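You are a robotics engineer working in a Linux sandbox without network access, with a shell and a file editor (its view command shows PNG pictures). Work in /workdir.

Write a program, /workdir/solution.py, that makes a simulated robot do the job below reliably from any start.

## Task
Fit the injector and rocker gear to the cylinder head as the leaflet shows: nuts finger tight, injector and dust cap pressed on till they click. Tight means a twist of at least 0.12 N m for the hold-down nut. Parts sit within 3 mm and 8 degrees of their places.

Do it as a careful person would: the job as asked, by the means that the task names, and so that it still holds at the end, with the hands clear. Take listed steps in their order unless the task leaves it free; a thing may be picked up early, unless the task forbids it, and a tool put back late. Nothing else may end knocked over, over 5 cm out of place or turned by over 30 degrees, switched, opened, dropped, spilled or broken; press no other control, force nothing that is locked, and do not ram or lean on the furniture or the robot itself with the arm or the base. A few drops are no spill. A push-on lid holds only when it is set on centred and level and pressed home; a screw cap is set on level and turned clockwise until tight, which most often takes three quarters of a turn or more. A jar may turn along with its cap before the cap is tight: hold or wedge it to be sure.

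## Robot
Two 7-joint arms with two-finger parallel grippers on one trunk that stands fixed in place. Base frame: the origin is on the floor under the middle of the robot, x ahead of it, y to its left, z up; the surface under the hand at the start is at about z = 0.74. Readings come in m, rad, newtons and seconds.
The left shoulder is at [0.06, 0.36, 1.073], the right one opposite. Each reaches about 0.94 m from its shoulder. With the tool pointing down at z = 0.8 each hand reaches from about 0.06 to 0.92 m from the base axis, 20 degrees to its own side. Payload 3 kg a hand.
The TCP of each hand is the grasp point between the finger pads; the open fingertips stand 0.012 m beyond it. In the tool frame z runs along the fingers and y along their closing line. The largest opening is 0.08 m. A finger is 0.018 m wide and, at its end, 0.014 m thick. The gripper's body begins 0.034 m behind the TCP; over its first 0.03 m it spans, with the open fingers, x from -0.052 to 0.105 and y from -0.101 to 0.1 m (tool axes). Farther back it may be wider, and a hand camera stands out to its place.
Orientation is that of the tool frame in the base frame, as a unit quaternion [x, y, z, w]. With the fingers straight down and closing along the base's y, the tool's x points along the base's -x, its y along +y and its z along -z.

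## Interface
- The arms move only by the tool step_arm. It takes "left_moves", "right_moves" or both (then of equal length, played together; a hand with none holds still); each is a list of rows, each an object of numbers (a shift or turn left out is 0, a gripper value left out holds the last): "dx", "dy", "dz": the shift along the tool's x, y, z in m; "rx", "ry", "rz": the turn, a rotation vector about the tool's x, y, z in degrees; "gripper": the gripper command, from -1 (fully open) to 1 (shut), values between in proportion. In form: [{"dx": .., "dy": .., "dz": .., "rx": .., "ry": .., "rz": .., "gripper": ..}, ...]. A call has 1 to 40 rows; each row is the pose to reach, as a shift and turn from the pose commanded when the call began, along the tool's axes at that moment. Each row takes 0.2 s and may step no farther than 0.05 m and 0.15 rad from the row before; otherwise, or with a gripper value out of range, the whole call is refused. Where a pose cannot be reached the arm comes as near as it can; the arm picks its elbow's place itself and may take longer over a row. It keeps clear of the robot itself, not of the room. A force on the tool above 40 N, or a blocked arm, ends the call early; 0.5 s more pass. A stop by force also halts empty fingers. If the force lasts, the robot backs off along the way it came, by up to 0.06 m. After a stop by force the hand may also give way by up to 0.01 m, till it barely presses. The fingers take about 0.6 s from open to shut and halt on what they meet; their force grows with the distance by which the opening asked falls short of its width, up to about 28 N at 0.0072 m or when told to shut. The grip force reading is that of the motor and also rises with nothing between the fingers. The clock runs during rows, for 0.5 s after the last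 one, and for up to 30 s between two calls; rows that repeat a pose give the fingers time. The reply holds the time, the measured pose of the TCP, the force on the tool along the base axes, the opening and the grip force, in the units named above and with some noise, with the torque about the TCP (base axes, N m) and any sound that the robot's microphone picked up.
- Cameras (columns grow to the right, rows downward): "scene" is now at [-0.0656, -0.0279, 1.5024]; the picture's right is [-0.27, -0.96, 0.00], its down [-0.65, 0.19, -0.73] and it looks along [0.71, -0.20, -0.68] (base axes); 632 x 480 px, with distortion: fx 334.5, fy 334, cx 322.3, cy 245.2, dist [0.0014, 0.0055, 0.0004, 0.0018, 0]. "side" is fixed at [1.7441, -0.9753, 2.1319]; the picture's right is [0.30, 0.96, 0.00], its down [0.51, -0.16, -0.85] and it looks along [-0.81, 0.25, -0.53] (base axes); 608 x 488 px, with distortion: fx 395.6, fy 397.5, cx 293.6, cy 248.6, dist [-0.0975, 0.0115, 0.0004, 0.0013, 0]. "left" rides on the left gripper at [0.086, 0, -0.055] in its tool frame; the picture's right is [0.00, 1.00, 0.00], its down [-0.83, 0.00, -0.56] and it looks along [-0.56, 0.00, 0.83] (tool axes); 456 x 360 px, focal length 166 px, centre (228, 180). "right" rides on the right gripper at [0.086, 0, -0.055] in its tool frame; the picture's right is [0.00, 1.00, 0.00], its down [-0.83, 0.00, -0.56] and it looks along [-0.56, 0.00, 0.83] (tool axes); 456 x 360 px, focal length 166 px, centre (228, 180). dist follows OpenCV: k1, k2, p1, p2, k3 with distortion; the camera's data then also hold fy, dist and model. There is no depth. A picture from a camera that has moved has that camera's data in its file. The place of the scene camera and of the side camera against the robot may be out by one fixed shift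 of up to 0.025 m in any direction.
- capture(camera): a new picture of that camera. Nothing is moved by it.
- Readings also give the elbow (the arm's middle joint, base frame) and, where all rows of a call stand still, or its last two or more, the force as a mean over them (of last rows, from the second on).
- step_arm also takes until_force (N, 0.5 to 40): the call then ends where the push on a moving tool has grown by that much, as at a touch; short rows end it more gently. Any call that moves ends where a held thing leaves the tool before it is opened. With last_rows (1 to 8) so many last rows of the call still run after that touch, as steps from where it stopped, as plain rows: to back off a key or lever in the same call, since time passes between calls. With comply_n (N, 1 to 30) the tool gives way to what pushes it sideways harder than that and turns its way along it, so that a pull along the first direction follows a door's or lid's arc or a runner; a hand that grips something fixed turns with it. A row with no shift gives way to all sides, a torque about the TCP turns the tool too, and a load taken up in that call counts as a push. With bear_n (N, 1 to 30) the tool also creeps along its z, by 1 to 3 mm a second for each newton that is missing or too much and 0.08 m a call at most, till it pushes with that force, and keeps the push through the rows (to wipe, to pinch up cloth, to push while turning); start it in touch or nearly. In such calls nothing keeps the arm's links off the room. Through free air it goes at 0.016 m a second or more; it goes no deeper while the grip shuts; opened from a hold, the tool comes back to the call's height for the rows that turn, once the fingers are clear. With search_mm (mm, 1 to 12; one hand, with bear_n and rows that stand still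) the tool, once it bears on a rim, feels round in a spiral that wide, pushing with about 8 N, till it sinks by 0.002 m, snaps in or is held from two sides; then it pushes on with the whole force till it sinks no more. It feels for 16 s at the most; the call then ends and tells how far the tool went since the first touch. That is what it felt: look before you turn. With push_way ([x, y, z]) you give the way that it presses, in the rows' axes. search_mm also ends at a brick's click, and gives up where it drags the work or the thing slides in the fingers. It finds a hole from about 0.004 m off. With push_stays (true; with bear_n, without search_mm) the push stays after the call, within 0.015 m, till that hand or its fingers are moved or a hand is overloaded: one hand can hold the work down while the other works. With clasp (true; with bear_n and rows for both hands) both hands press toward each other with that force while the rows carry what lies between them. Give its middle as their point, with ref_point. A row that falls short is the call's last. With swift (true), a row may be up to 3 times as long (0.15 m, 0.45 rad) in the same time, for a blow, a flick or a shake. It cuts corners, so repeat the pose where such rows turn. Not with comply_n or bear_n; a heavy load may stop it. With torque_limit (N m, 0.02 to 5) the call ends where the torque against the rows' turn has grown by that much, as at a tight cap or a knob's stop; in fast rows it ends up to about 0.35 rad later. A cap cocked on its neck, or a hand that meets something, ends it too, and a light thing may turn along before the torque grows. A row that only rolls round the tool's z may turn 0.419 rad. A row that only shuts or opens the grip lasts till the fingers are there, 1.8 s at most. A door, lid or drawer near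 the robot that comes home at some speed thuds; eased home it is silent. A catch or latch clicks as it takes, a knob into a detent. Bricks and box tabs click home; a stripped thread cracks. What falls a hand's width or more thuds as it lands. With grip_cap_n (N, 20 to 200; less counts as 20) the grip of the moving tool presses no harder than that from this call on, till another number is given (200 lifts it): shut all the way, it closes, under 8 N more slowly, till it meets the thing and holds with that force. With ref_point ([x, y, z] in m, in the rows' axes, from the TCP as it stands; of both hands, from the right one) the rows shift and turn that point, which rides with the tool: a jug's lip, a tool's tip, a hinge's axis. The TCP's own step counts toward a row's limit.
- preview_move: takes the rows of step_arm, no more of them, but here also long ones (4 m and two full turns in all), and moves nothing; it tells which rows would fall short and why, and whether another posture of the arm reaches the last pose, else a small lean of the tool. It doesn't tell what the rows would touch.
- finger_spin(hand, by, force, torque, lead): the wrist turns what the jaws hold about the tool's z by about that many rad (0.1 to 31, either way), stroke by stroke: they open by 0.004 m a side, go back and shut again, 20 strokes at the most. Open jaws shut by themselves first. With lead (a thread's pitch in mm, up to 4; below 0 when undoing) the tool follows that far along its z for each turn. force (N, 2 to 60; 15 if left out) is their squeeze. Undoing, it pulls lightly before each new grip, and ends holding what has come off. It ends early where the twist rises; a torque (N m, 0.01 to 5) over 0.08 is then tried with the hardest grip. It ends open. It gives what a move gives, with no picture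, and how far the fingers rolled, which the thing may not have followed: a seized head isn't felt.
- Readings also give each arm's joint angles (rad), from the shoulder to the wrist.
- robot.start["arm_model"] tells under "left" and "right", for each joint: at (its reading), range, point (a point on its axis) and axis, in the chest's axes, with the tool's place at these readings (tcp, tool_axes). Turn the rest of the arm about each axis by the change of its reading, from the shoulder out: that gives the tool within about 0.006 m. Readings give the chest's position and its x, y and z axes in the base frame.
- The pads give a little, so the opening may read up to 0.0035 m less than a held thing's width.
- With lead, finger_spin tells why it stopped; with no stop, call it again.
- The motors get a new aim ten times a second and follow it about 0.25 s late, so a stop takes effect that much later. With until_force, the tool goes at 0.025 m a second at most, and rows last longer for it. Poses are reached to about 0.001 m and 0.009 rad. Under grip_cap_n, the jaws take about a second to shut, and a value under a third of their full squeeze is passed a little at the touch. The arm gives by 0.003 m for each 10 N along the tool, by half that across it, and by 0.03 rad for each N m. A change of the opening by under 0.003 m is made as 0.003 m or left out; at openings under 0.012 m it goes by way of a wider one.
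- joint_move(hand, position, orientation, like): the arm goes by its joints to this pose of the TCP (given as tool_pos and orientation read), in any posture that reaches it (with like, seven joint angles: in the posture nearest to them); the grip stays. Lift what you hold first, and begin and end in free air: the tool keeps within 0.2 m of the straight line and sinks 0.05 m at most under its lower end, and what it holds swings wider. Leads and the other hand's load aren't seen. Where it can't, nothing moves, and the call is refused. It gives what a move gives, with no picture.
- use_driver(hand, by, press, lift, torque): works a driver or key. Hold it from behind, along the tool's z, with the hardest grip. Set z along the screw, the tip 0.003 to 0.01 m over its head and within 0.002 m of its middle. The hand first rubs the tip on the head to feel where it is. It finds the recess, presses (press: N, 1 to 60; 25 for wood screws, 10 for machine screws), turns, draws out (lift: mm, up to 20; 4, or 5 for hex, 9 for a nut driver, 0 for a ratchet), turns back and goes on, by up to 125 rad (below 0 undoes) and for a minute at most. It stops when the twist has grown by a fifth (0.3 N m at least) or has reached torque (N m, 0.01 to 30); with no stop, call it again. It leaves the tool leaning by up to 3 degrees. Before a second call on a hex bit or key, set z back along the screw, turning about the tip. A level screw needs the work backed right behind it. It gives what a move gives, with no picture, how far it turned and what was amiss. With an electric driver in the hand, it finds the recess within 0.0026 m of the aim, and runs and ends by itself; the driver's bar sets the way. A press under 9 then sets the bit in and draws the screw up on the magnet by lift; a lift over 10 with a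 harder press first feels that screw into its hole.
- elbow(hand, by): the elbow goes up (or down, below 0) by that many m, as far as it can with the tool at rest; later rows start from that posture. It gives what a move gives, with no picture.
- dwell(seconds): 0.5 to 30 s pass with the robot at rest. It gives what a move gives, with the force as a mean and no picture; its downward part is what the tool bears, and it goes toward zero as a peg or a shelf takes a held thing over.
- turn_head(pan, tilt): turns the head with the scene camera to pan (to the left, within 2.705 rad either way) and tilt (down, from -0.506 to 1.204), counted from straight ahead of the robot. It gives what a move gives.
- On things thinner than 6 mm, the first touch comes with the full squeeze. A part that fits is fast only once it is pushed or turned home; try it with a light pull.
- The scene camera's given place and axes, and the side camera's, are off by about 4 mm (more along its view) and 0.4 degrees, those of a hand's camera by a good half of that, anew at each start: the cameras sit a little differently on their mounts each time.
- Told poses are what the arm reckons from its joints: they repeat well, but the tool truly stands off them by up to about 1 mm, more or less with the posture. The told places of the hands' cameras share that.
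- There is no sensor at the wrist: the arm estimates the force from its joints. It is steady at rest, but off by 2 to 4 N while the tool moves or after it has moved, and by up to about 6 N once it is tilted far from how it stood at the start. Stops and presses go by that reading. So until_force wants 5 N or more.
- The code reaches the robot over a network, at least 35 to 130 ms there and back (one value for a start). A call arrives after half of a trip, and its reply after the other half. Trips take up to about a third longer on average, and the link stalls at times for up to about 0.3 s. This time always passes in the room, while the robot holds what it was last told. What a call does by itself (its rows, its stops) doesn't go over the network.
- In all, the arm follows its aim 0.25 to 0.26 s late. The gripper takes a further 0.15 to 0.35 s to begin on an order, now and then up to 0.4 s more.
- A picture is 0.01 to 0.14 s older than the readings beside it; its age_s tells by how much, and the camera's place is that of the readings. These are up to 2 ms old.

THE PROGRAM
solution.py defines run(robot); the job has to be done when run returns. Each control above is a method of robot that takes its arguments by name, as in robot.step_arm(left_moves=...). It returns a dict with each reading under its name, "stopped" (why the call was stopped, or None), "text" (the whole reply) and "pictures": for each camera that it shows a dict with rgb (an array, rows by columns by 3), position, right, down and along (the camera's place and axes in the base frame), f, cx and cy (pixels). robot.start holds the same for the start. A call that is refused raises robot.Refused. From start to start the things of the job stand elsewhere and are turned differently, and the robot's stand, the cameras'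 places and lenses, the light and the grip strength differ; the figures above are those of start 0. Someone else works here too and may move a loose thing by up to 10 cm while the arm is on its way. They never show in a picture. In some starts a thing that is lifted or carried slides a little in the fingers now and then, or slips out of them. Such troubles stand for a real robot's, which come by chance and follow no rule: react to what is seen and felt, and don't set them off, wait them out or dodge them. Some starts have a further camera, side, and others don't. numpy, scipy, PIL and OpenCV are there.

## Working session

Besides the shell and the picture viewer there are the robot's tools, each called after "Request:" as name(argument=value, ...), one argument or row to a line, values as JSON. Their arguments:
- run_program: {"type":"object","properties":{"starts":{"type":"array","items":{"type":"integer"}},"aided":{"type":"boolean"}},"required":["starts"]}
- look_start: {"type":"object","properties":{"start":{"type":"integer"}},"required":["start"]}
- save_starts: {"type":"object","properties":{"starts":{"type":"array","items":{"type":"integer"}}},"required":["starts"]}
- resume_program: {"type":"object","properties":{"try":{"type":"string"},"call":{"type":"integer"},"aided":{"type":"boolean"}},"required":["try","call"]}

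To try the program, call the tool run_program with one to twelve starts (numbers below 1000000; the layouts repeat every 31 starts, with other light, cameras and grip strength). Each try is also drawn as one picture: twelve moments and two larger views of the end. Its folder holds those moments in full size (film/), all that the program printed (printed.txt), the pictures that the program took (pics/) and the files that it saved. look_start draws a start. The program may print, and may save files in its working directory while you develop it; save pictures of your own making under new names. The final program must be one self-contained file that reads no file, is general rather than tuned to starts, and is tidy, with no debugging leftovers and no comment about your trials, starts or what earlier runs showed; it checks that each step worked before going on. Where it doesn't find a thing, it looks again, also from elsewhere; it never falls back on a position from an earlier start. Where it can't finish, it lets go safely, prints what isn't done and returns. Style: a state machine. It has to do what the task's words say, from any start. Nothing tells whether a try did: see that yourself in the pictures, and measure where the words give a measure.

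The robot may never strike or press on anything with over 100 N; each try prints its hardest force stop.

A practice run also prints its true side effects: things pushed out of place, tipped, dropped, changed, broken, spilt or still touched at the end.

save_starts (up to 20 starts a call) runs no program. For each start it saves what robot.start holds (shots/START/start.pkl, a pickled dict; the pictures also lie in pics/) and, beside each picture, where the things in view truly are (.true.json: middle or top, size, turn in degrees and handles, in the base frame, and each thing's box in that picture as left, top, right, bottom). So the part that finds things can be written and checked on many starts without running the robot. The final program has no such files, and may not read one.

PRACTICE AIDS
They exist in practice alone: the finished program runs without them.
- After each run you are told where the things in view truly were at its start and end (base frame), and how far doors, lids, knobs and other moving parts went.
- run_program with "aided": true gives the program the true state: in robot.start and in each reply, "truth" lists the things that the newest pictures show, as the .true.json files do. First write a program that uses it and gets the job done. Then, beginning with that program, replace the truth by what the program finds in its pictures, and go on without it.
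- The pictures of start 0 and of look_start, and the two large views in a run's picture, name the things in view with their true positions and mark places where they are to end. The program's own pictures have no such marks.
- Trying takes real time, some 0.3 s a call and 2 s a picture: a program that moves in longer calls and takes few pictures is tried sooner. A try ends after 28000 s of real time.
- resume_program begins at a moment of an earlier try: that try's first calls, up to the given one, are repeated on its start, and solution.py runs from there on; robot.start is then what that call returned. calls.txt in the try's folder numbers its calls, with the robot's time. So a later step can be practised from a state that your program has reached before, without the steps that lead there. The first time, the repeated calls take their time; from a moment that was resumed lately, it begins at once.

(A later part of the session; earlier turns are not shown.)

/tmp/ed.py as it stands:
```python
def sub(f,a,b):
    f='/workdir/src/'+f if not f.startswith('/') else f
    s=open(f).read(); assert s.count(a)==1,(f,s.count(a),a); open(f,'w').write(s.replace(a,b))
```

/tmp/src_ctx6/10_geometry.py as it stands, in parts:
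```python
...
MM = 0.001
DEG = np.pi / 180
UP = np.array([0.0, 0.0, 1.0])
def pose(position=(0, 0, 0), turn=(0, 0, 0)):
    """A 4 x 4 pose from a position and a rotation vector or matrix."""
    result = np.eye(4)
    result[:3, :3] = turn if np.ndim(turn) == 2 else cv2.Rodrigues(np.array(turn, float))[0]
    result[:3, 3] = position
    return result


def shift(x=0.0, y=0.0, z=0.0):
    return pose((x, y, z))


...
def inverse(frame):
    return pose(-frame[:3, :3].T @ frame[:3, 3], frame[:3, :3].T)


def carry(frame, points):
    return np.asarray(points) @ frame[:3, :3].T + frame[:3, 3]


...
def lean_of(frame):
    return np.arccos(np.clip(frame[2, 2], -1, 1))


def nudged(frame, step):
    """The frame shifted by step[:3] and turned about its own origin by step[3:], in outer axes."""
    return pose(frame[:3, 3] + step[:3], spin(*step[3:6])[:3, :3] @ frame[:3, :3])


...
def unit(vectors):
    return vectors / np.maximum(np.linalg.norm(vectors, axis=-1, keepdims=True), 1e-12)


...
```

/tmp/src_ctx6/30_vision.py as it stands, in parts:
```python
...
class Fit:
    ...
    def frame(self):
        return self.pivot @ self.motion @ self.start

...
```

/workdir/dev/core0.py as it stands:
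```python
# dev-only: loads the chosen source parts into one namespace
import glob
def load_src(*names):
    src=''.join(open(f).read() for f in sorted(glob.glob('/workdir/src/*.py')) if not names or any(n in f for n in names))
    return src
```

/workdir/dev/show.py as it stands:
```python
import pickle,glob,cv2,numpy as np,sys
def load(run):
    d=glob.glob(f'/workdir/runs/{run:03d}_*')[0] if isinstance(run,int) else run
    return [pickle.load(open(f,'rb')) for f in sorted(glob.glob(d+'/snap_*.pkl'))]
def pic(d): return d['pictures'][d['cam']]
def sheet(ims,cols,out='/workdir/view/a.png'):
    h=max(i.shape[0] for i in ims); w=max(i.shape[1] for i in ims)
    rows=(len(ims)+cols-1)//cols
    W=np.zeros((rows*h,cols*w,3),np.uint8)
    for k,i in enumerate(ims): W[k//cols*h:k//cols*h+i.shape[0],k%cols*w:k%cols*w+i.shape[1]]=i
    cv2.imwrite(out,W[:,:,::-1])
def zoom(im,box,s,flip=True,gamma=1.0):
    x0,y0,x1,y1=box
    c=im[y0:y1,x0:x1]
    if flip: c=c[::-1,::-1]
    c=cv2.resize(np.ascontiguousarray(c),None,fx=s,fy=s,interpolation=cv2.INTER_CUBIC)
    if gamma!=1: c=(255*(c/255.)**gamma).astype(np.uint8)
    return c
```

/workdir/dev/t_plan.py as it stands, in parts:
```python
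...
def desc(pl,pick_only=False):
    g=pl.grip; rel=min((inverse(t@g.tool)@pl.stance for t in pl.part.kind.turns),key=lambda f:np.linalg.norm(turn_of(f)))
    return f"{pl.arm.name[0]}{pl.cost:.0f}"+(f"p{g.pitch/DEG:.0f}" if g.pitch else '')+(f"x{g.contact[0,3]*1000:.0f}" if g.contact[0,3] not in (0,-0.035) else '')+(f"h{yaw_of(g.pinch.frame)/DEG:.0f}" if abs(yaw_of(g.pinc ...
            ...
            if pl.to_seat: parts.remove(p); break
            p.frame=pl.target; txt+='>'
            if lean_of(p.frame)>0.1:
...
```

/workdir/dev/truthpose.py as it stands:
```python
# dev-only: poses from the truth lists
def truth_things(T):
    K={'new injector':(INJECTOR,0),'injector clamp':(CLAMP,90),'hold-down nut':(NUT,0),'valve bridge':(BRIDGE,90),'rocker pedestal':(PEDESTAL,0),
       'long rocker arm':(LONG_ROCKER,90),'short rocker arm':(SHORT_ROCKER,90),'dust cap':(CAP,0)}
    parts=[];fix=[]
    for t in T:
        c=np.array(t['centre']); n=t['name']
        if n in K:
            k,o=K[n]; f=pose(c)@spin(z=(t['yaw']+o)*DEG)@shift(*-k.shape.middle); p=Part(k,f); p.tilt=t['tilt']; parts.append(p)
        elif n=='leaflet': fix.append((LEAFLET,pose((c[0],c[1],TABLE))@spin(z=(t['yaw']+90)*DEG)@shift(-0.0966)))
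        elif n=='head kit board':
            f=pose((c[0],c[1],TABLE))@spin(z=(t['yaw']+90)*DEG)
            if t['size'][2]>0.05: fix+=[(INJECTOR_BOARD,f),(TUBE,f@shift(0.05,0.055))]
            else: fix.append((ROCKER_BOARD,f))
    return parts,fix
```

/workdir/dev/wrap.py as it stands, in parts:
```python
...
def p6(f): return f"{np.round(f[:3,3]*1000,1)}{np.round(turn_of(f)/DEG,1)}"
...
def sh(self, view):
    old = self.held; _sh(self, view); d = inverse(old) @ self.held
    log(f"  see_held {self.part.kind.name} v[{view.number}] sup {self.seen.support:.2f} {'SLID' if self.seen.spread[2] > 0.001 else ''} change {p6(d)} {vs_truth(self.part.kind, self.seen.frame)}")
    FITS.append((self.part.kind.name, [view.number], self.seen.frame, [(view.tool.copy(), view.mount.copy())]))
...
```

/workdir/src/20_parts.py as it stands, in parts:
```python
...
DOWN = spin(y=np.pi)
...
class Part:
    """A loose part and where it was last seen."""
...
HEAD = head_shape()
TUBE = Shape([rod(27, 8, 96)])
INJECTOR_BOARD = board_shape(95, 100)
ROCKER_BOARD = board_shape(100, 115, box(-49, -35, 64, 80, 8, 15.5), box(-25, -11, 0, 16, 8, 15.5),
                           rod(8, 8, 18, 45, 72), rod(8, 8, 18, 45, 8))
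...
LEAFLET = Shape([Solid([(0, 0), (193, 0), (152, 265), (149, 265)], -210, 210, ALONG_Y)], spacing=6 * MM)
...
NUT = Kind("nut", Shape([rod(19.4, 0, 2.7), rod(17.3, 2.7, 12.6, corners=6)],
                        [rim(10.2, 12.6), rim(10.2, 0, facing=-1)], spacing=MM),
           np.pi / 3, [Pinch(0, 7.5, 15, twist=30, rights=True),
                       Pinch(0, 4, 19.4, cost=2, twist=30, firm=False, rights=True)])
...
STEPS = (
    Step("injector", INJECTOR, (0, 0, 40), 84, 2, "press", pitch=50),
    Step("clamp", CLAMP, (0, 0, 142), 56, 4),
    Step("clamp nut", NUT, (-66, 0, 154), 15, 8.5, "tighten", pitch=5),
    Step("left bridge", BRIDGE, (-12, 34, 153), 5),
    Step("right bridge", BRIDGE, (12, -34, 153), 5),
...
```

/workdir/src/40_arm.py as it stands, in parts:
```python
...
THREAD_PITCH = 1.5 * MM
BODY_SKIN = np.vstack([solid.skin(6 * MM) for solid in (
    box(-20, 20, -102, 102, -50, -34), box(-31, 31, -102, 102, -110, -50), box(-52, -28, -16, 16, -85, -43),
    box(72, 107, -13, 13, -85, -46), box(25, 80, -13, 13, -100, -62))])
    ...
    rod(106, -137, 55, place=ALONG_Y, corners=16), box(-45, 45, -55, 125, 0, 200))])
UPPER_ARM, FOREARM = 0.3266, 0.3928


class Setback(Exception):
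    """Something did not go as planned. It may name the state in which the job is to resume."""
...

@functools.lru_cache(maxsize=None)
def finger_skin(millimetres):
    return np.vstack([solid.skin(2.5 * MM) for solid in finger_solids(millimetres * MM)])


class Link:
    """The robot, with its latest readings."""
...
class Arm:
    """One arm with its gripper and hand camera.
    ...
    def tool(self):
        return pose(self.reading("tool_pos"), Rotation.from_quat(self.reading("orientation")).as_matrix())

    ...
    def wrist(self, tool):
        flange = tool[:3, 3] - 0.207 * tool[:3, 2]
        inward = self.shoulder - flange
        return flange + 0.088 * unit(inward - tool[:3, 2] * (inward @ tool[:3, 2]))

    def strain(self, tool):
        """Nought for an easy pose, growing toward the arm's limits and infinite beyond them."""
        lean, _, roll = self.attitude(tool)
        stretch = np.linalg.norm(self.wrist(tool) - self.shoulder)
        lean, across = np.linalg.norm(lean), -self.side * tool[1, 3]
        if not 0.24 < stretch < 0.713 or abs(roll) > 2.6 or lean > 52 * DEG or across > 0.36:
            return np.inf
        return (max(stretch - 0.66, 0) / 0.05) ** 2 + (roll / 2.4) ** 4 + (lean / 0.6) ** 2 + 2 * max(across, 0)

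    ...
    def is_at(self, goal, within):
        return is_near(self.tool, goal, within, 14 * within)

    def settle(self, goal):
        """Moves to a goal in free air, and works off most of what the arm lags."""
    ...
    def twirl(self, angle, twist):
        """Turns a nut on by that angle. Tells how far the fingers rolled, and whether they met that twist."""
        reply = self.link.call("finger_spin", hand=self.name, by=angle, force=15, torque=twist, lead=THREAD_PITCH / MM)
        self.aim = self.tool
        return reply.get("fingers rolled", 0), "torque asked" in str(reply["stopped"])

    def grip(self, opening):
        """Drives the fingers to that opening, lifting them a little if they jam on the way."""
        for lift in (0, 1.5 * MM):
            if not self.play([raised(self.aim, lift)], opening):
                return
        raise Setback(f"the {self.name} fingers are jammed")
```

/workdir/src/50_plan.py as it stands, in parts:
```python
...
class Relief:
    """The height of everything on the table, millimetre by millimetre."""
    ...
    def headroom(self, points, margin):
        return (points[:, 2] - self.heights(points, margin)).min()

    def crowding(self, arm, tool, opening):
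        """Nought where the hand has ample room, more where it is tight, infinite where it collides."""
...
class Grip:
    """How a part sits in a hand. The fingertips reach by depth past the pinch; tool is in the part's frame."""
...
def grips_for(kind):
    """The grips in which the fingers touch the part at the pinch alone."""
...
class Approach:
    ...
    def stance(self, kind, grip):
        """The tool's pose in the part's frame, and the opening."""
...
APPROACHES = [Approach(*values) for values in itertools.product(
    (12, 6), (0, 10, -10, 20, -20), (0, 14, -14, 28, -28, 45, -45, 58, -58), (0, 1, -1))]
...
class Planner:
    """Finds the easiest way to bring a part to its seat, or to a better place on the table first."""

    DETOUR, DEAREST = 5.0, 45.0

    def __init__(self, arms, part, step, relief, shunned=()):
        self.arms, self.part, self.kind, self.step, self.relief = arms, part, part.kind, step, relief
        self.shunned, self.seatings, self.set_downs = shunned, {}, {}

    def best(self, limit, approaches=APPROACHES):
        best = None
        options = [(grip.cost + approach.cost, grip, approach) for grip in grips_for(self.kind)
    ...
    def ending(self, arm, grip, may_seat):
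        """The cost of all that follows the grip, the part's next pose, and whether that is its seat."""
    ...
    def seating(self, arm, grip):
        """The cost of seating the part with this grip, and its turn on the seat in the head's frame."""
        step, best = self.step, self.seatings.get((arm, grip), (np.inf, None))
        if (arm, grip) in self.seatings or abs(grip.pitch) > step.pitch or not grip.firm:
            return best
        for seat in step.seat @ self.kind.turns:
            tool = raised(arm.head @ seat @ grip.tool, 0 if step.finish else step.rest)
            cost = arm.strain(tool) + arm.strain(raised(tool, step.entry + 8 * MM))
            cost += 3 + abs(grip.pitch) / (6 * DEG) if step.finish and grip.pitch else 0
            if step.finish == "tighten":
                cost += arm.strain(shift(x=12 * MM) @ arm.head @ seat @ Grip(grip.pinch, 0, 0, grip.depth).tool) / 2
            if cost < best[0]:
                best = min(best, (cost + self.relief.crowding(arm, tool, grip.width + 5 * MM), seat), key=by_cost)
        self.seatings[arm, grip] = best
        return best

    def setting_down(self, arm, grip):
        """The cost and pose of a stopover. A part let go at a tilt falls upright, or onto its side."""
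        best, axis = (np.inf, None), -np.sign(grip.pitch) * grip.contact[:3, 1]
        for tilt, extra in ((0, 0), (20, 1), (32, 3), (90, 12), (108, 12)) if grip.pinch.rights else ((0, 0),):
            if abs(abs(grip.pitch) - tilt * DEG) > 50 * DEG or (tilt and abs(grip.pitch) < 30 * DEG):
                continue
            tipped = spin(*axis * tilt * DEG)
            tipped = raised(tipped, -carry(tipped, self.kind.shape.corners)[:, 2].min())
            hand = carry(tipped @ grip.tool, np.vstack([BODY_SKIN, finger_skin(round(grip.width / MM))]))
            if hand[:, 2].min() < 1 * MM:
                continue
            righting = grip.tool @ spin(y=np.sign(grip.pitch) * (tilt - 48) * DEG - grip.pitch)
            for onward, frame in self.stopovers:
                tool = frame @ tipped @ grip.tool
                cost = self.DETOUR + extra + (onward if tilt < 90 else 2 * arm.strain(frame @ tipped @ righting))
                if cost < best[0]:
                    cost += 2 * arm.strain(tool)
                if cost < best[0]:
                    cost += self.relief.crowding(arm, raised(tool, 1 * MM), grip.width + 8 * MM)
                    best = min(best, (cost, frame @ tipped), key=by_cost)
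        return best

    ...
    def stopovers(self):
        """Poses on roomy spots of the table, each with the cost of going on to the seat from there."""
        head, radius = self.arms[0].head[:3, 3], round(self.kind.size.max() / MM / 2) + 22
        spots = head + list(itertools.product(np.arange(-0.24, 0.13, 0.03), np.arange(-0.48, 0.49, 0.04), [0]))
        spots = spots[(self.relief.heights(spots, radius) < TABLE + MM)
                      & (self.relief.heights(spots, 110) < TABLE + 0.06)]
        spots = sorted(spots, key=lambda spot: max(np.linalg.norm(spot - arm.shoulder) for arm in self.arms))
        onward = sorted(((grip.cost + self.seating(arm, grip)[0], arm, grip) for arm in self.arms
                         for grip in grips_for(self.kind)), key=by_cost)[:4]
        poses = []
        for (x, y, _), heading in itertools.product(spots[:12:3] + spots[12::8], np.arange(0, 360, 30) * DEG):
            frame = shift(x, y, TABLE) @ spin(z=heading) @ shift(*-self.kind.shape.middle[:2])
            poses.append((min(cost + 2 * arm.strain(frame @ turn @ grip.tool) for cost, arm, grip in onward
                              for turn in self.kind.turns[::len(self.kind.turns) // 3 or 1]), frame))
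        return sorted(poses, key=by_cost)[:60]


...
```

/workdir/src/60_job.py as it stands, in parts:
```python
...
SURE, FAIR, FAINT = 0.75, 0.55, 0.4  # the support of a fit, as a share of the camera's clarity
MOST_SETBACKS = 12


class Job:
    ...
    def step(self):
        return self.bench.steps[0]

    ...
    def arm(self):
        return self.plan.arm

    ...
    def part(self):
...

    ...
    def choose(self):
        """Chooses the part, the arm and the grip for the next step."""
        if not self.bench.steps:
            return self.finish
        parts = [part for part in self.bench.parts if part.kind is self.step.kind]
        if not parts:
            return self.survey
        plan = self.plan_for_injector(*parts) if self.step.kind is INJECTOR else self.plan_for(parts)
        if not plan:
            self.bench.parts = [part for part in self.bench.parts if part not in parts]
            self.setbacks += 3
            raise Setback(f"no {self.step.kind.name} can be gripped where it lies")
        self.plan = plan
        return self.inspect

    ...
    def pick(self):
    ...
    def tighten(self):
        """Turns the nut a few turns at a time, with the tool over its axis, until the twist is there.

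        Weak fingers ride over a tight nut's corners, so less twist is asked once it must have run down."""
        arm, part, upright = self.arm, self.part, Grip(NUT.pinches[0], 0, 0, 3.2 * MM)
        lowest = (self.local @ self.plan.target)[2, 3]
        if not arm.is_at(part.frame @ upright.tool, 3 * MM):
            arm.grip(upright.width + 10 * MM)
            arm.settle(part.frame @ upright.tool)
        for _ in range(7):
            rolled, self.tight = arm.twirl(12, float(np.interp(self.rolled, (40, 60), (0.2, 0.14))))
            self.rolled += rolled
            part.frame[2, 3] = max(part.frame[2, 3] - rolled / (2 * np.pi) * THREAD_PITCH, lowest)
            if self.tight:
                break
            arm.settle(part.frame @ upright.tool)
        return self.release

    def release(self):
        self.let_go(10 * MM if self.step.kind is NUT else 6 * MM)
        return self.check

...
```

```bash
cd /workdir && cat > dev/t_d.py <<'EOF'
src=open('/workdir/dev/t_plan.py').read().replace("p.frame=pl.target; txt+='>'","print('   from',p6(p.frame),desc(pl),'to',p6(pl.target),'lean pick',round(lean_of(pl.pick@DOWN)/DEG),'strain',pl.arm.strain(pl.pick)) if st.kind.is_small else 0; p.frame=pl.target; txt+='>'")
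exec(src)
print(p6(head),[(n,p6(f)) for n,f in fx])
EOF
python3 dev/t_d.py 18 & python3 dev/t_d.py 27 > /tmp/l1.txt; wait; cat /tmp/l1.txt
```

```text
   from [569.9 133.  745.5][ 24.4 -31.9 -80.4] l30p-56d-1~10 to [500.   50.  749.7][ 69.3  69.3 -69.3] lean pick 28 strain 0.9426071862533234
   from [500.   50.  751.3][ 78.7  78.7 -62.6] l24p-103 to [500.   10.  752.1][ 82.3  82.3 -59.8] lean pick 0 strain 2.2882089266433254e-05
   from [500.   10.  751.3][ 78.7  78.7 -62.6] l24p-103 to [500.   10.  752.1][ 82.3  82.3 -59.8] lean pick 0 strain 4.1436504955156545e-06
   from [500.   10.  751.3][ 78.7  78.7 -62.6] l24p-103 to [500.   10.  752.1][ 82.3  82.3 -59.8] lean pick 0 strain 4.1436504955156545e-06
   from [654.4 255.7 745.3][ -19.3  -37.6 -140.7] l34p-45d-1~14 to [500.   90.  749.7][ 69.3  69.3 -69.3] lean pick 26 strain 0.7997240702089463
   from [500.   90.  751.3][ 78.7  78.7 -62.6] l24p-103 to [500.   10.  752.1][ 82.3  82.3 -59.8] lean pick 0 strain 8.269878017421776e-05
   from [500.   10.  751.3][ 78.7  78.7 -62.6] l24p-103 to [500.   10.  752.1][ 82.3  82.3 -59.8] lean pick 0 strain 4.1436504955156545e-06
   from [500.   10.  751.3][ 78.7  78.7 -62.6] l24p-103 to [500.   10.  752.1][ 82.3  82.3 -59.8] lean pick 0 strain 4.1436504955156545e-06
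18 l8p-12 r3 l2 r2p-4x-20 r3p4x20 r4p-4x-10 r14p12x-75>r2p-12 r2p4 l30p-56d-1~10>(90)l24p-103>(108)l24p-103>(108)l24p-103>(108)LOOP l34p-45d-1~14>(90)l24p-103>(108)l24p-103>(108)l24p-103>(108)LOOP r0 (47s)
[ 740. -110.  740.][0. 0. 0.] [('A', '[669. 150. 740.][ 0.  0. -4.]'), ('TUBE', '[722.7 201.4 740. ][ 0.  0. -4.]'), ('B', '[ 870. -388.  740.][0. 0. 1.]'), ('LEAFLET', '[875.5 242.4 740. ][ 0.  0. -2.]')]
   from [565.   53.  740.7][ 0.  0. 13.] r10p-24d1 to [450.  -0. 740.][ 0.  0. 60.] lean pick 24 strain 0.6801417699639739
   from [747.3 214.7 745.4][38.2 -6.6 46.5] l27p-45d-1 to [480.  120.  749.7][ 69.3  69.3 -69.3] lean pick 8 strain 0.05151723162926659
   from [480.  120.  751.3][ 78.7  78.7 -62.6] l24p-103 to [450.   80.  752.1][ 82.3  82.3 -59.8] lean pick 0 strain 0.0001356359033128423
   from [450.   80.  751.3][ 78.7  78.7 -62.6] l24p-103 to [450.   80.  752.1][ 82.3  82.3 -59.8] lean pick 0 strain 1.7793248472259966e-05
   from [450.   80.  751.3][ 78.7  78.7 -62.6] l24p-103 to [450.   80.  752.1][ 82.3  82.3 -59.8] lean pick 0 strain 1.7793248472259966e-05
27 l0 l1 l3~14 r2p-4x-20 r7p-12x-20 r6>l1p-4 l2 r2p-4 r10p-24d1>l1 l27p-45d-1>(90)l24p-103>(108)l24p-103>(108)l24p-103>(108)LOOP l1 (31s)
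[690.  40. 740.][0. 0. 0.] [('A', '[671. 302. 740.][ 0.  0. 14.]'), ('TUBE', '[706.2 367.5 740. ][ 0.  0. 14.]'), ('B', '[ 695. -225.  740.][0. 0. 0.]'), ('LEAFLET', '[880.6 398.7 740. ][ 0.  0. -4.]')]
```

```bash
cd /workdir && cat > dev/t_d.py <<'EOF'
exec(open('/workdir/dev/data.py').read())
L=pickle.load(open('/workdir/dev/layouts.pkl','rb')); K={s.kind.name:s.kind for s in STEPS}; SH=dict(LEAFLET=LEAFLET,TUBE=TUBE,A=INJECTOR_BOARD,B=ROCKER_BOARD)
class R: pass
s=18; r=R(); r.start=pickle.load(open(f'/workdir/shots/{s}/start.pkl','rb')); link=Link(r); arms=[Arm(link,n) for n in('left','right')]
head,fx,P=L[s]
for a in arms:a.head=head
rel=Relief([(HEAD,head)]+[(SH[n],f) for n,f in fx]+[(st.kind.shape,head@st.seat) for st in STEPS[:8]])
p=Part(NUT,pose((0.5,0.01,0.7513),np.array([78.7,78.7,-62.6])*DEG)); pl=Planner(arms,p,STEPS[8],rel)
for g in grips_for(NUT):
    if 50<abs(g.pitch/DEG)<80:
        st,op=APPROACHES[0].stance(NUT,g)
        for t in NUT.turns@st:
            pick=p.frame@t
            if pick[2,2]>-0.6 or abs(pick[2,1])>0.45: continue
            print(round(g.pitch/DEG),g.width,g.depth,round(g.cost,1),'lean',round(lean_of(pick@DOWN)/DEG),[(round(a.strain(pick),1),rel.crowding(a,pick,op),round(pl.ending(a,g,True)[0],1)) for a in arms], round(rel.headroom(carry(pick,finger_skin(round(op/MM))),1)*1000,1), round(rel.headroom(carry(pick,BODY_SKIN),4)*1000,1))
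EOF
python3 dev/t_d.py
```

```text
-56 0.015 -0.001 2.9 lean 47 [(np.float64(1.9), np.float64(0.0), np.float64(22.9)), (inf, np.float64(0.0), np.float64(22.9))] 3.3 9.8
56 0.015 -0.001 2.9 lean 47 [(inf, inf, inf), (np.float64(1.9), inf, inf)] 3.3 -28.3
-78 0.0194 0.0032 3.5 lean 25 [(np.float64(0.5), np.float64(0.0), np.float64(21.1)), (inf, np.float64(0.0), np.float64(21.1))] 3.5 35.4
-66 0.0194 0.0032 3.5 lean 37 [(np.float64(1.2), np.float64(0.0), np.float64(21.9)), (inf, np.float64(0.0), np.float64(21.9))] 2.1 20.5
-56 0.0194 0.0032 3.5 lean 47 [(np.float64(1.9), inf, np.float64(22.9)), (inf, inf, np.float64(22.9))] 1.3 7.7
56 0.0194 0.0032 3.5 lean 47 [(inf, inf, inf), (np.float64(1.9), inf, inf)] 1.3 -30.4
66 0.0194 0.0032 3.5 lean 37 [(inf, inf, np.float64(21.9)), (np.float64(1.2), inf, np.float64(21.9))] 2.1 -10.1
78 0.0194 0.0032 3.5 lean 25 [(inf, np.float64(0.0), np.float64(21.1)), (np.float64(0.5), np.float64(0.0), np.float64(21.1))] 3.5 14.9
-78 0.0194 0.0012 4.2 lean 25 [(np.float64(0.5), np.float64(0.0), np.float64(21.1)), (inf, np.float64(0.0), np.float64(21.1))] 5.3 37.2
-66 0.0194 0.0012 4.2 lean 37 [(np.float64(1.2), np.float64(0.0), np.float64(21.9)), (inf, np.float64(0.0), np.float64(21.9))] 3.7 22.1
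-56 0.0194 0.0012 4.2 lean 47 [(np.float64(1.9), np.float64(0.0), np.float64(22.9)), (inf, np.float64(0.0), np.float64(22.9))] 2.6 9.1
56 0.0194 0.0012 4.2 lean 47 [(inf, inf, inf), (np.float64(1.9), inf, inf)] 2.6 -29.0
66 0.0194 0.0012 4.2 lean 37 [(inf, inf, np.float64(21.9)), (np.float64(1.2), inf, np.float64(21.9))] 3.7 -8.5
78 0.0194 0.0012 4.2 lean 25 [(inf, np.float64(0.0), np.float64(21.1)), (np.float64(0.5), np.float64(0.0), np.float64(21.1))] 5.3 16.7
-78 0.0194 -0.001 4.9 lean 25 [(np.float64(0.5), np.float64(0.0), np.float64(21.1)), (inf, np.float64(0.0), np.float64(21.1))] 7.3 39.2
-66 0.0194 -0.001 4.9 lean 37 [(np.float64(1.2), np.float64(0.0), np.float64(21.9)), (inf, np.float64(0.0), np.float64(21.9))] 5.5 23.9
-56 0.0194 -0.001 4.9 lean 47 [(np.float64(1.9), np.float64(0.0), np.float64(22.9)), (inf, np.float64(0.0), np.float64(22.9))] 4.1 10.6
56 0.0194 -0.001 4.9 lean 47 [(inf, inf, inf), (np.float64(1.9), inf, inf)] 4.1 -27.5
66 0.0194 -0.001 4.9 lean 37 [(inf, inf, np.float64(21.9)), (np.float64(1.2), inf, np.float64(21.9))] 5.5 -6.8
78 0.0194 -0.001 4.9 lean 25 [(inf, np.float64(0.0), np.float64(21.1)), (np.float64(0.5), np.float64(0.0), np.float64(21.1))] 7.3 18.7
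```

```bash
cd /workdir && python3 - <<'EOF'
exec(open('/tmp/ed.py').read())
sub('50_plan.py','return sorted(poses, key=by_cost)[:60]','return sorted(poses, key=by_cost)')
sub('60_job.py','MOST_SETBACKS = 12\n','MOST_SETBACKS, MOST_PICKS = 12, 16  # for each step\n')
sub('60_job.py','''        parts = [part for part in self.bench.parts if part.kind is self.step.kind]
        if not parts:
''','''        if len(self.shunned) >= MOST_PICKS:
            raise Setback(f"the {self.step.name} was tried too often", self.give_up)
        parts = [part for part in self.bench.parts if part.kind is self.step.kind]
        if not parts:
''')
EOF
(python3 dev/t_plan.py 18 17 10 14 > /tmp/l0.txt &  python3 dev/t_plan.py 27 21 19 23 > /tmp/l1.txt; wait); cat /tmp/l0.txt /tmp/l1.txt; sed -i 's/if self.seen.spread\[2\] > 0.001/if self.seen.spread[2] > 0.001/' dev/wrap.py; ./build.sh dev/wrap.py
```

```text
18 l8p-12 r3 l2 r2p-4x-20 r3p4x20 r4p-4x-10 r14p12x-75>r2p-12 r2p4 l30p-56d-1~10>(90)l24p-103>(108)l24p-103>(108)l24p-103>(108)LOOP l34p-45d-1~14>(90)l24p-103>(108)l24p-103>(108)l24p-103>(108)LOOP r0 (63s)
17 r0 r2d1 r0 r1p-4x-20 r2p4x20 r5p4x10~10 r0 r12p-24x25d1>r0 r4d1~10 r30p-103~28>(108)r16p-56d-1>(32)r0 r1 (33s)
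10 l0 l1 l0 r2p-4x-20 r4x-10 r1 r32p135h90d1>(108)r17p66h90d-1>(20)r1p-4 r2p4 l0 l8p12~14>r0 l0 (25s)
14 r0 r2 r0 r2p-4x-20 r14p-24h90d1O>r1p4x20 r1 r5x-25~10 r10p-24x25~10 r0 --right rocker nut[0.21 0.06] l27p-103d-1>(108)r13p66>(32)r0 (84s)
27 l0 l1 l3~14 r2p-4x-20 r7p-12x-20 r6>l1p-4 l2 r2p-4 r10p-24d1>l1 l27p-45d-1>(90)l24p-103>(108)l24p-103>(108)l24p-103>(108)LOOP l1 (39s)
21 r4~10 l3p-12d1 l3~14 r2p-4x-20 r2p4x20 r1 r1p4 r11p-24x25>r0 l9p-12d1~10>r0 l10p-24d1~14>r0 l24p-90d-1>(90)r13p66>(32)r0 (35s)
19 l1 l2 l1 r1p-4x-20 r1p4x20 r1 r7p-12x-50~28 r1 r5d1 r17p45d-1O>(20)r0 r0 (35s)
23 l2 l2 r0 r1p-4x-20 r3p-12x-10 r1 r7p-12x25~10 r0 l5>r0 l7p12>r0 r16p78d-1>(32)r0 (20s)
2082 solution.py
```

```bash
cd /workdir && grep -E "^== (check|give)|EXC" runs/018_start49/log.txt | cut -c1-140 | tail -8; grep -A16 -m1 "== insert \[left rocker nut" runs/020_start33/log.txt | cut -c1-330; cat > dev/t_d.py <<'EOF'
exec(open('/workdir/dev/data.py').read())
L=pickle.load(open('/workdir/dev/layouts.pkl','rb'))
class R: pass
for s in range(31):
    r=R(); r.start=pickle.load(open(f'/workdir/shots/{s}/start.pkl','rb')); link=Link(r); arms=[Arm(link,n) for n in('left','right')]
    head=L[s][0]; g=Grip(NUT.pinches[0],0,0,3.2*MM)
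    v=[min(np.linalg.norm(a.wrist(head@st.seat@g.tool)-a.shoulder) for a in arms) for st in STEPS[8:10]]
    if max(v)>0.67: print(s,head[:2,3],np.round(v,4).tolist(),r.start['chest position'])
EOF
python3 dev/t_d.py
```

```text
  EXC Traceback (most recent call last):
== insert [left rocker nut] #577 t=1014 cpu=142 mb=258 pic 131 held [ 0.8 -0.2 15.9][  -0.9 -176.2   -0.1]
  #578 t=1016 step_a l n=3 {'until_force': 9} pos=[765.8 -26.  949.5] F=[0.6, 1.0, 4.5] w=14.4 g=35.9 h=9.5 
== tighten [left rocker nut] #578 t=1016 cpu=142 mb=258 pic 131
  #579 t=1017 step_a l n=1  pos=[765.8 -25.9 949.5] F=[-0.2, 1.5, 1.0] w=25.3 g=0.1  
  #585 t=1024 finger l n=0 {'by': 12, 'torque': 0.2} pos=[765.1 -24.8 948.2] F=[6.0, -1.4, -1.2] w=14.5 g=18.8  fingers rolled: 0.0 | strokes: 0 | stopped: the wrist has no room to roll
  #589 t=1028 finger l n=0 {'by': 12, 'torque': 0.2} pos=[765.1 -24.7 948.2] F=[2.3, -1.4, -0.9] w=14.5 g=22.2  fingers rolled: 0.0 | strokes: 0 | stopped: the wrist has no room to roll
  #593 t=1093 finger l n=0 {'by': 12, 'torque': 0.2} pos=[765.8 -25.9 947.1] F=[0.1, 0.8, 0.0] w=24.6 g=0.1  fingers rolled: 7.418 | strokes: 8
  #597 t=1129 finger l n=0 {'by': 12, 'torque': 0.2} pos=[766.  -25.5 946.6] F=[3.7, -0.5, -1.4] w=16.5 g=17.8  fingers rolled: 3.124 | strokes: 6 | stopped: the arm has no room for the strokes
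  #602 t=1193 finger l n=0 {'by': 12, 'torque': 0.2} pos=[764.4 -24.7 946.2] F=[-0.4, 1.8, -0.1] w=24.8 g=0.1  fingers rolled: 4.014 | strokes: 8
  #607 t=1260 finger l n=0 {'by': 12, 'torque': 0.2} pos=[765.9 -25.8 944. ] F=[1.4, 1.0, 0.3] w=24.6 g=0.1  fingers rolled: 7.191 | strokes: 9
  #611 t=1296 finger l n=0 {'by': 12, 'torque': 0.2} pos=[765.  -25.6 943.9] F=[2.0, -0.4, -0.4] w=14.7 g=17.1  fingers rolled: 1.518 | strokes: 6 | stopped: the arm has no room for the strokes
  EXC Setback('the left rocker nut does not get tight')
== find_again [left rocker nut] #614 t=1301 cpu=142 mb=258 pic 131
  #615 t=1302 step_a l n=19  pos=[760.9 -20.  953. ] F=[0.1, 1.6, -0.6] w=3.2 g=0.1  stopped in row 2 (left hand): the force on the tool passed its limit at 40 N (the readings are from after the stop); the commanded pose is now the measured one
  EXC Setback('the left arm did not get there (stopped in row 2 (left hand): the force on the tool passed its limit at 40 N (the readings are from after the stop); the commanded pose is now the measured one)')
== recover [left rocker nut] #615 t=1302 cpu=142 mb=258 pic 131
== choose [left rocker nut] #615 t=1302 cpu=142 mb=258 pic 131
1 [ 0.69 -0.06] [0.6969, 0.6705] [-0.0, 0.0001, 1.073]
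2 [ 0.69 -0.06] [0.697, 0.6706] [-0.0, -0.0, 1.073]
15 [ 0.69 -0.06] [0.6969, 0.6705] [0.0001, 0.0, 1.0729]
18 [ 0.74 -0.11] [0.7235, 0.7023] [-0.0001, -0.0001, 1.0731]
27 [0.69 0.04] [0.6777, 0.7056] [0.0001, 0.0001, 1.0731]
28 [ 0.69 -0.06] [0.6972, 0.6707] [-0.0001, -0.0002, 1.073]
```

```bash
cd /workdir && python3 - <<'EOF'
exec(open('/tmp/ed.py').read())
sub('50_plan.py','''            cost += 3 + abs(grip.pitch) / (6 * DEG) if step.finish and grip.pitch else 0
            if step.finish == "tighten":
                cost += arm.strain(shift(x=12 * MM) @ arm.head @ seat @ Grip(grip.pinch, 0, 0, grip.depth).tool) / 2
''','''            cost += 3 + abs(grip.pitch) / (6 * DEG) if step.finish and grip.pitch else 0
            cost += 6 * (step.finish == "tighten" and arm.stretch(arm.head @ seat @ SPINNING.tool) > EASY_STRETCH)
''')
sub('50_plan.py','''@functools.lru_cache(maxsize=None)
def grips_for''','''SPINNING = Grip(NUT.pinches[0], 0, 0, 3.2 * MM)


@functools.lru_cache(maxsize=None)
def grips_for''')
sub('50_plan.py','''                cost = self.DETOUR + extra + (onward if tilt < 90 else 2 * arm.strain(frame @ tipped @ righting))
''','''                if tilt >= 90:
                    onward = self.stopovers[0][0] + 2 * arm.strain(frame @ tipped @ righting)
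                cost = self.DETOUR + extra + onward
''')
sub('50_plan.py','DETOUR, DEAREST = 5.0, 45.0','DETOUR, DEAREST = 5.0, 55.0')
sub('40_arm.py','UPPER_ARM, FOREARM = 0.3266, 0.3928\n','UPPER_ARM, FOREARM, HAND = 0.3266, 0.3928, 0.207\nEASY_STRETCH, FULL_STRETCH = 0.707, 0.713\n')
sub('40_arm.py','flange = tool[:3, 3] - 0.207 * tool[:3, 2]','flange = tool[:3, 3] - HAND * tool[:3, 2]')
sub('40_arm.py','''    def strain(self, tool):''','''    def stretch(self, tool):
        return np.linalg.norm(self.wrist(tool) - self.shoulder)

    def eased(self, tool):
        """The tool, leant by as much as keeps the arm well short of its full stretch."""
        lean = max(self.stretch(tool) - EASY_STRETCH, 0) / HAND
        return nudged(tool, np.r_[0, 0, 0, lean * unit(np.cross(tool[:3, 3] - self.shoulder, UP))])

    def strain(self, tool):''')
sub('40_arm.py','''        stretch = np.linalg.norm(self.wrist(tool) - self.shoulder)
        lean, across = np.linalg.norm(lean), -self.side * tool[1, 3]
        if not 0.24 < stretch < 0.713 or''','''        lean, stretch, across = np.linalg.norm(lean), self.stretch(tool), -self.side * tool[1, 3]
        if not 0.24 < stretch < FULL_STRETCH or''')
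s=open('src/60_job.py').read(); i=s.index('        arm, part, upright = self.arm'); j=s.index('    def release(')
open('src/60_job.py','w').write(s[:i]+'''        arm, part, lowest = self.arm, self.part, (self.local @ self.plan.target)[2, 3]
        for _ in range(7):
            over_nut = arm.eased(part.frame @ SPINNING.contact) @ inverse(SPINNING.contact) @ SPINNING.tool
            if self.rolled or not arm.is_at(over_nut, 3 * MM):
                if arm.opening < SPINNING.width + 6 * MM:
                    arm.grip(SPINNING.width + 10 * MM)
                arm.settle(over_nut)
            rolled, self.tight = arm.twirl(12, float(np.interp(self.rolled, (40, 60), (0.2, 0.14))))
            self.rolled += rolled
            part.frame[2, 3] = max(part.frame[2, 3] - rolled / (2 * np.pi) * THREAD_PITCH, lowest)
            if self.tight:
                break
        return self.release

'''+s[j:])
EOF
(python3 dev/t_plan.py 18 2 > /tmp/l0.txt &  python3 dev/t_plan.py 27 10 > /tmp/l1.txt; wait); cat /tmp/l0.txt /tmp/l1.txt;  ./build.sh dev/wrap.py
```

```text
18 l8p-12 r3 l1 r2p-4x-20 r3p4x20 r4p-4x-10 r14p12x-75>r2p-12 r2p4 r16p-4~14 l9p12d1>r2 r0 (36s)
2 l1 r1 l1 r2p-4x-10 --right bridge[ 0.22 -0.11] r1p-4 r1p-4 r2x-25 l8p-4>r1 l10d1~17>r0 l1 (51s)
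27 l0 l1 l3~14 r2p-4x-20 r7p-12x-20 r6>l1p-4 l2 r2p-4 r10p-24d1>l1 l12p-45d-1>(20)l2 l1 (30s)
10 l0 l1 l0 r2p-4x-20 r4x-10 r1 r32p135h90d1>(108)r17p66h90d-1>(20)r1p-4 r2p4 l0 l8p12~14>r0 l0 (24s)
2094 solution.py
```

```bash
cd /workdir && ls && wc -l src/*.py solution.py && cat build.sh && awk 'length>120{print FILENAME": "FNR": "length}' src/*.py
```

```text
build.sh
dev
pics
runs
shots
solution.py
src
start0
view
    10 src/00_head.py
   259 src/10_geometry.py
   157 src/20_parts.py
   194 src/30_vision.py
   109 src/35_atlas.py
   146 src/37_locate.py
   211 src/40_arm.py
   274 src/50_plan.py
    94 src/55_bench.py
    87 src/57_rake.py
   460 src/60_job.py
  2094 solution.py
  4095 total
#!/bin/bash
# usage: build.sh [dev files...]  -> solution.py
cd /workdir; cat src/*.py "$@" > solution.py; python3 -c "import ast;ast.parse(open('solution.py').read())" && wc -l solution.py
src/55_bench.py: 82: 121
```

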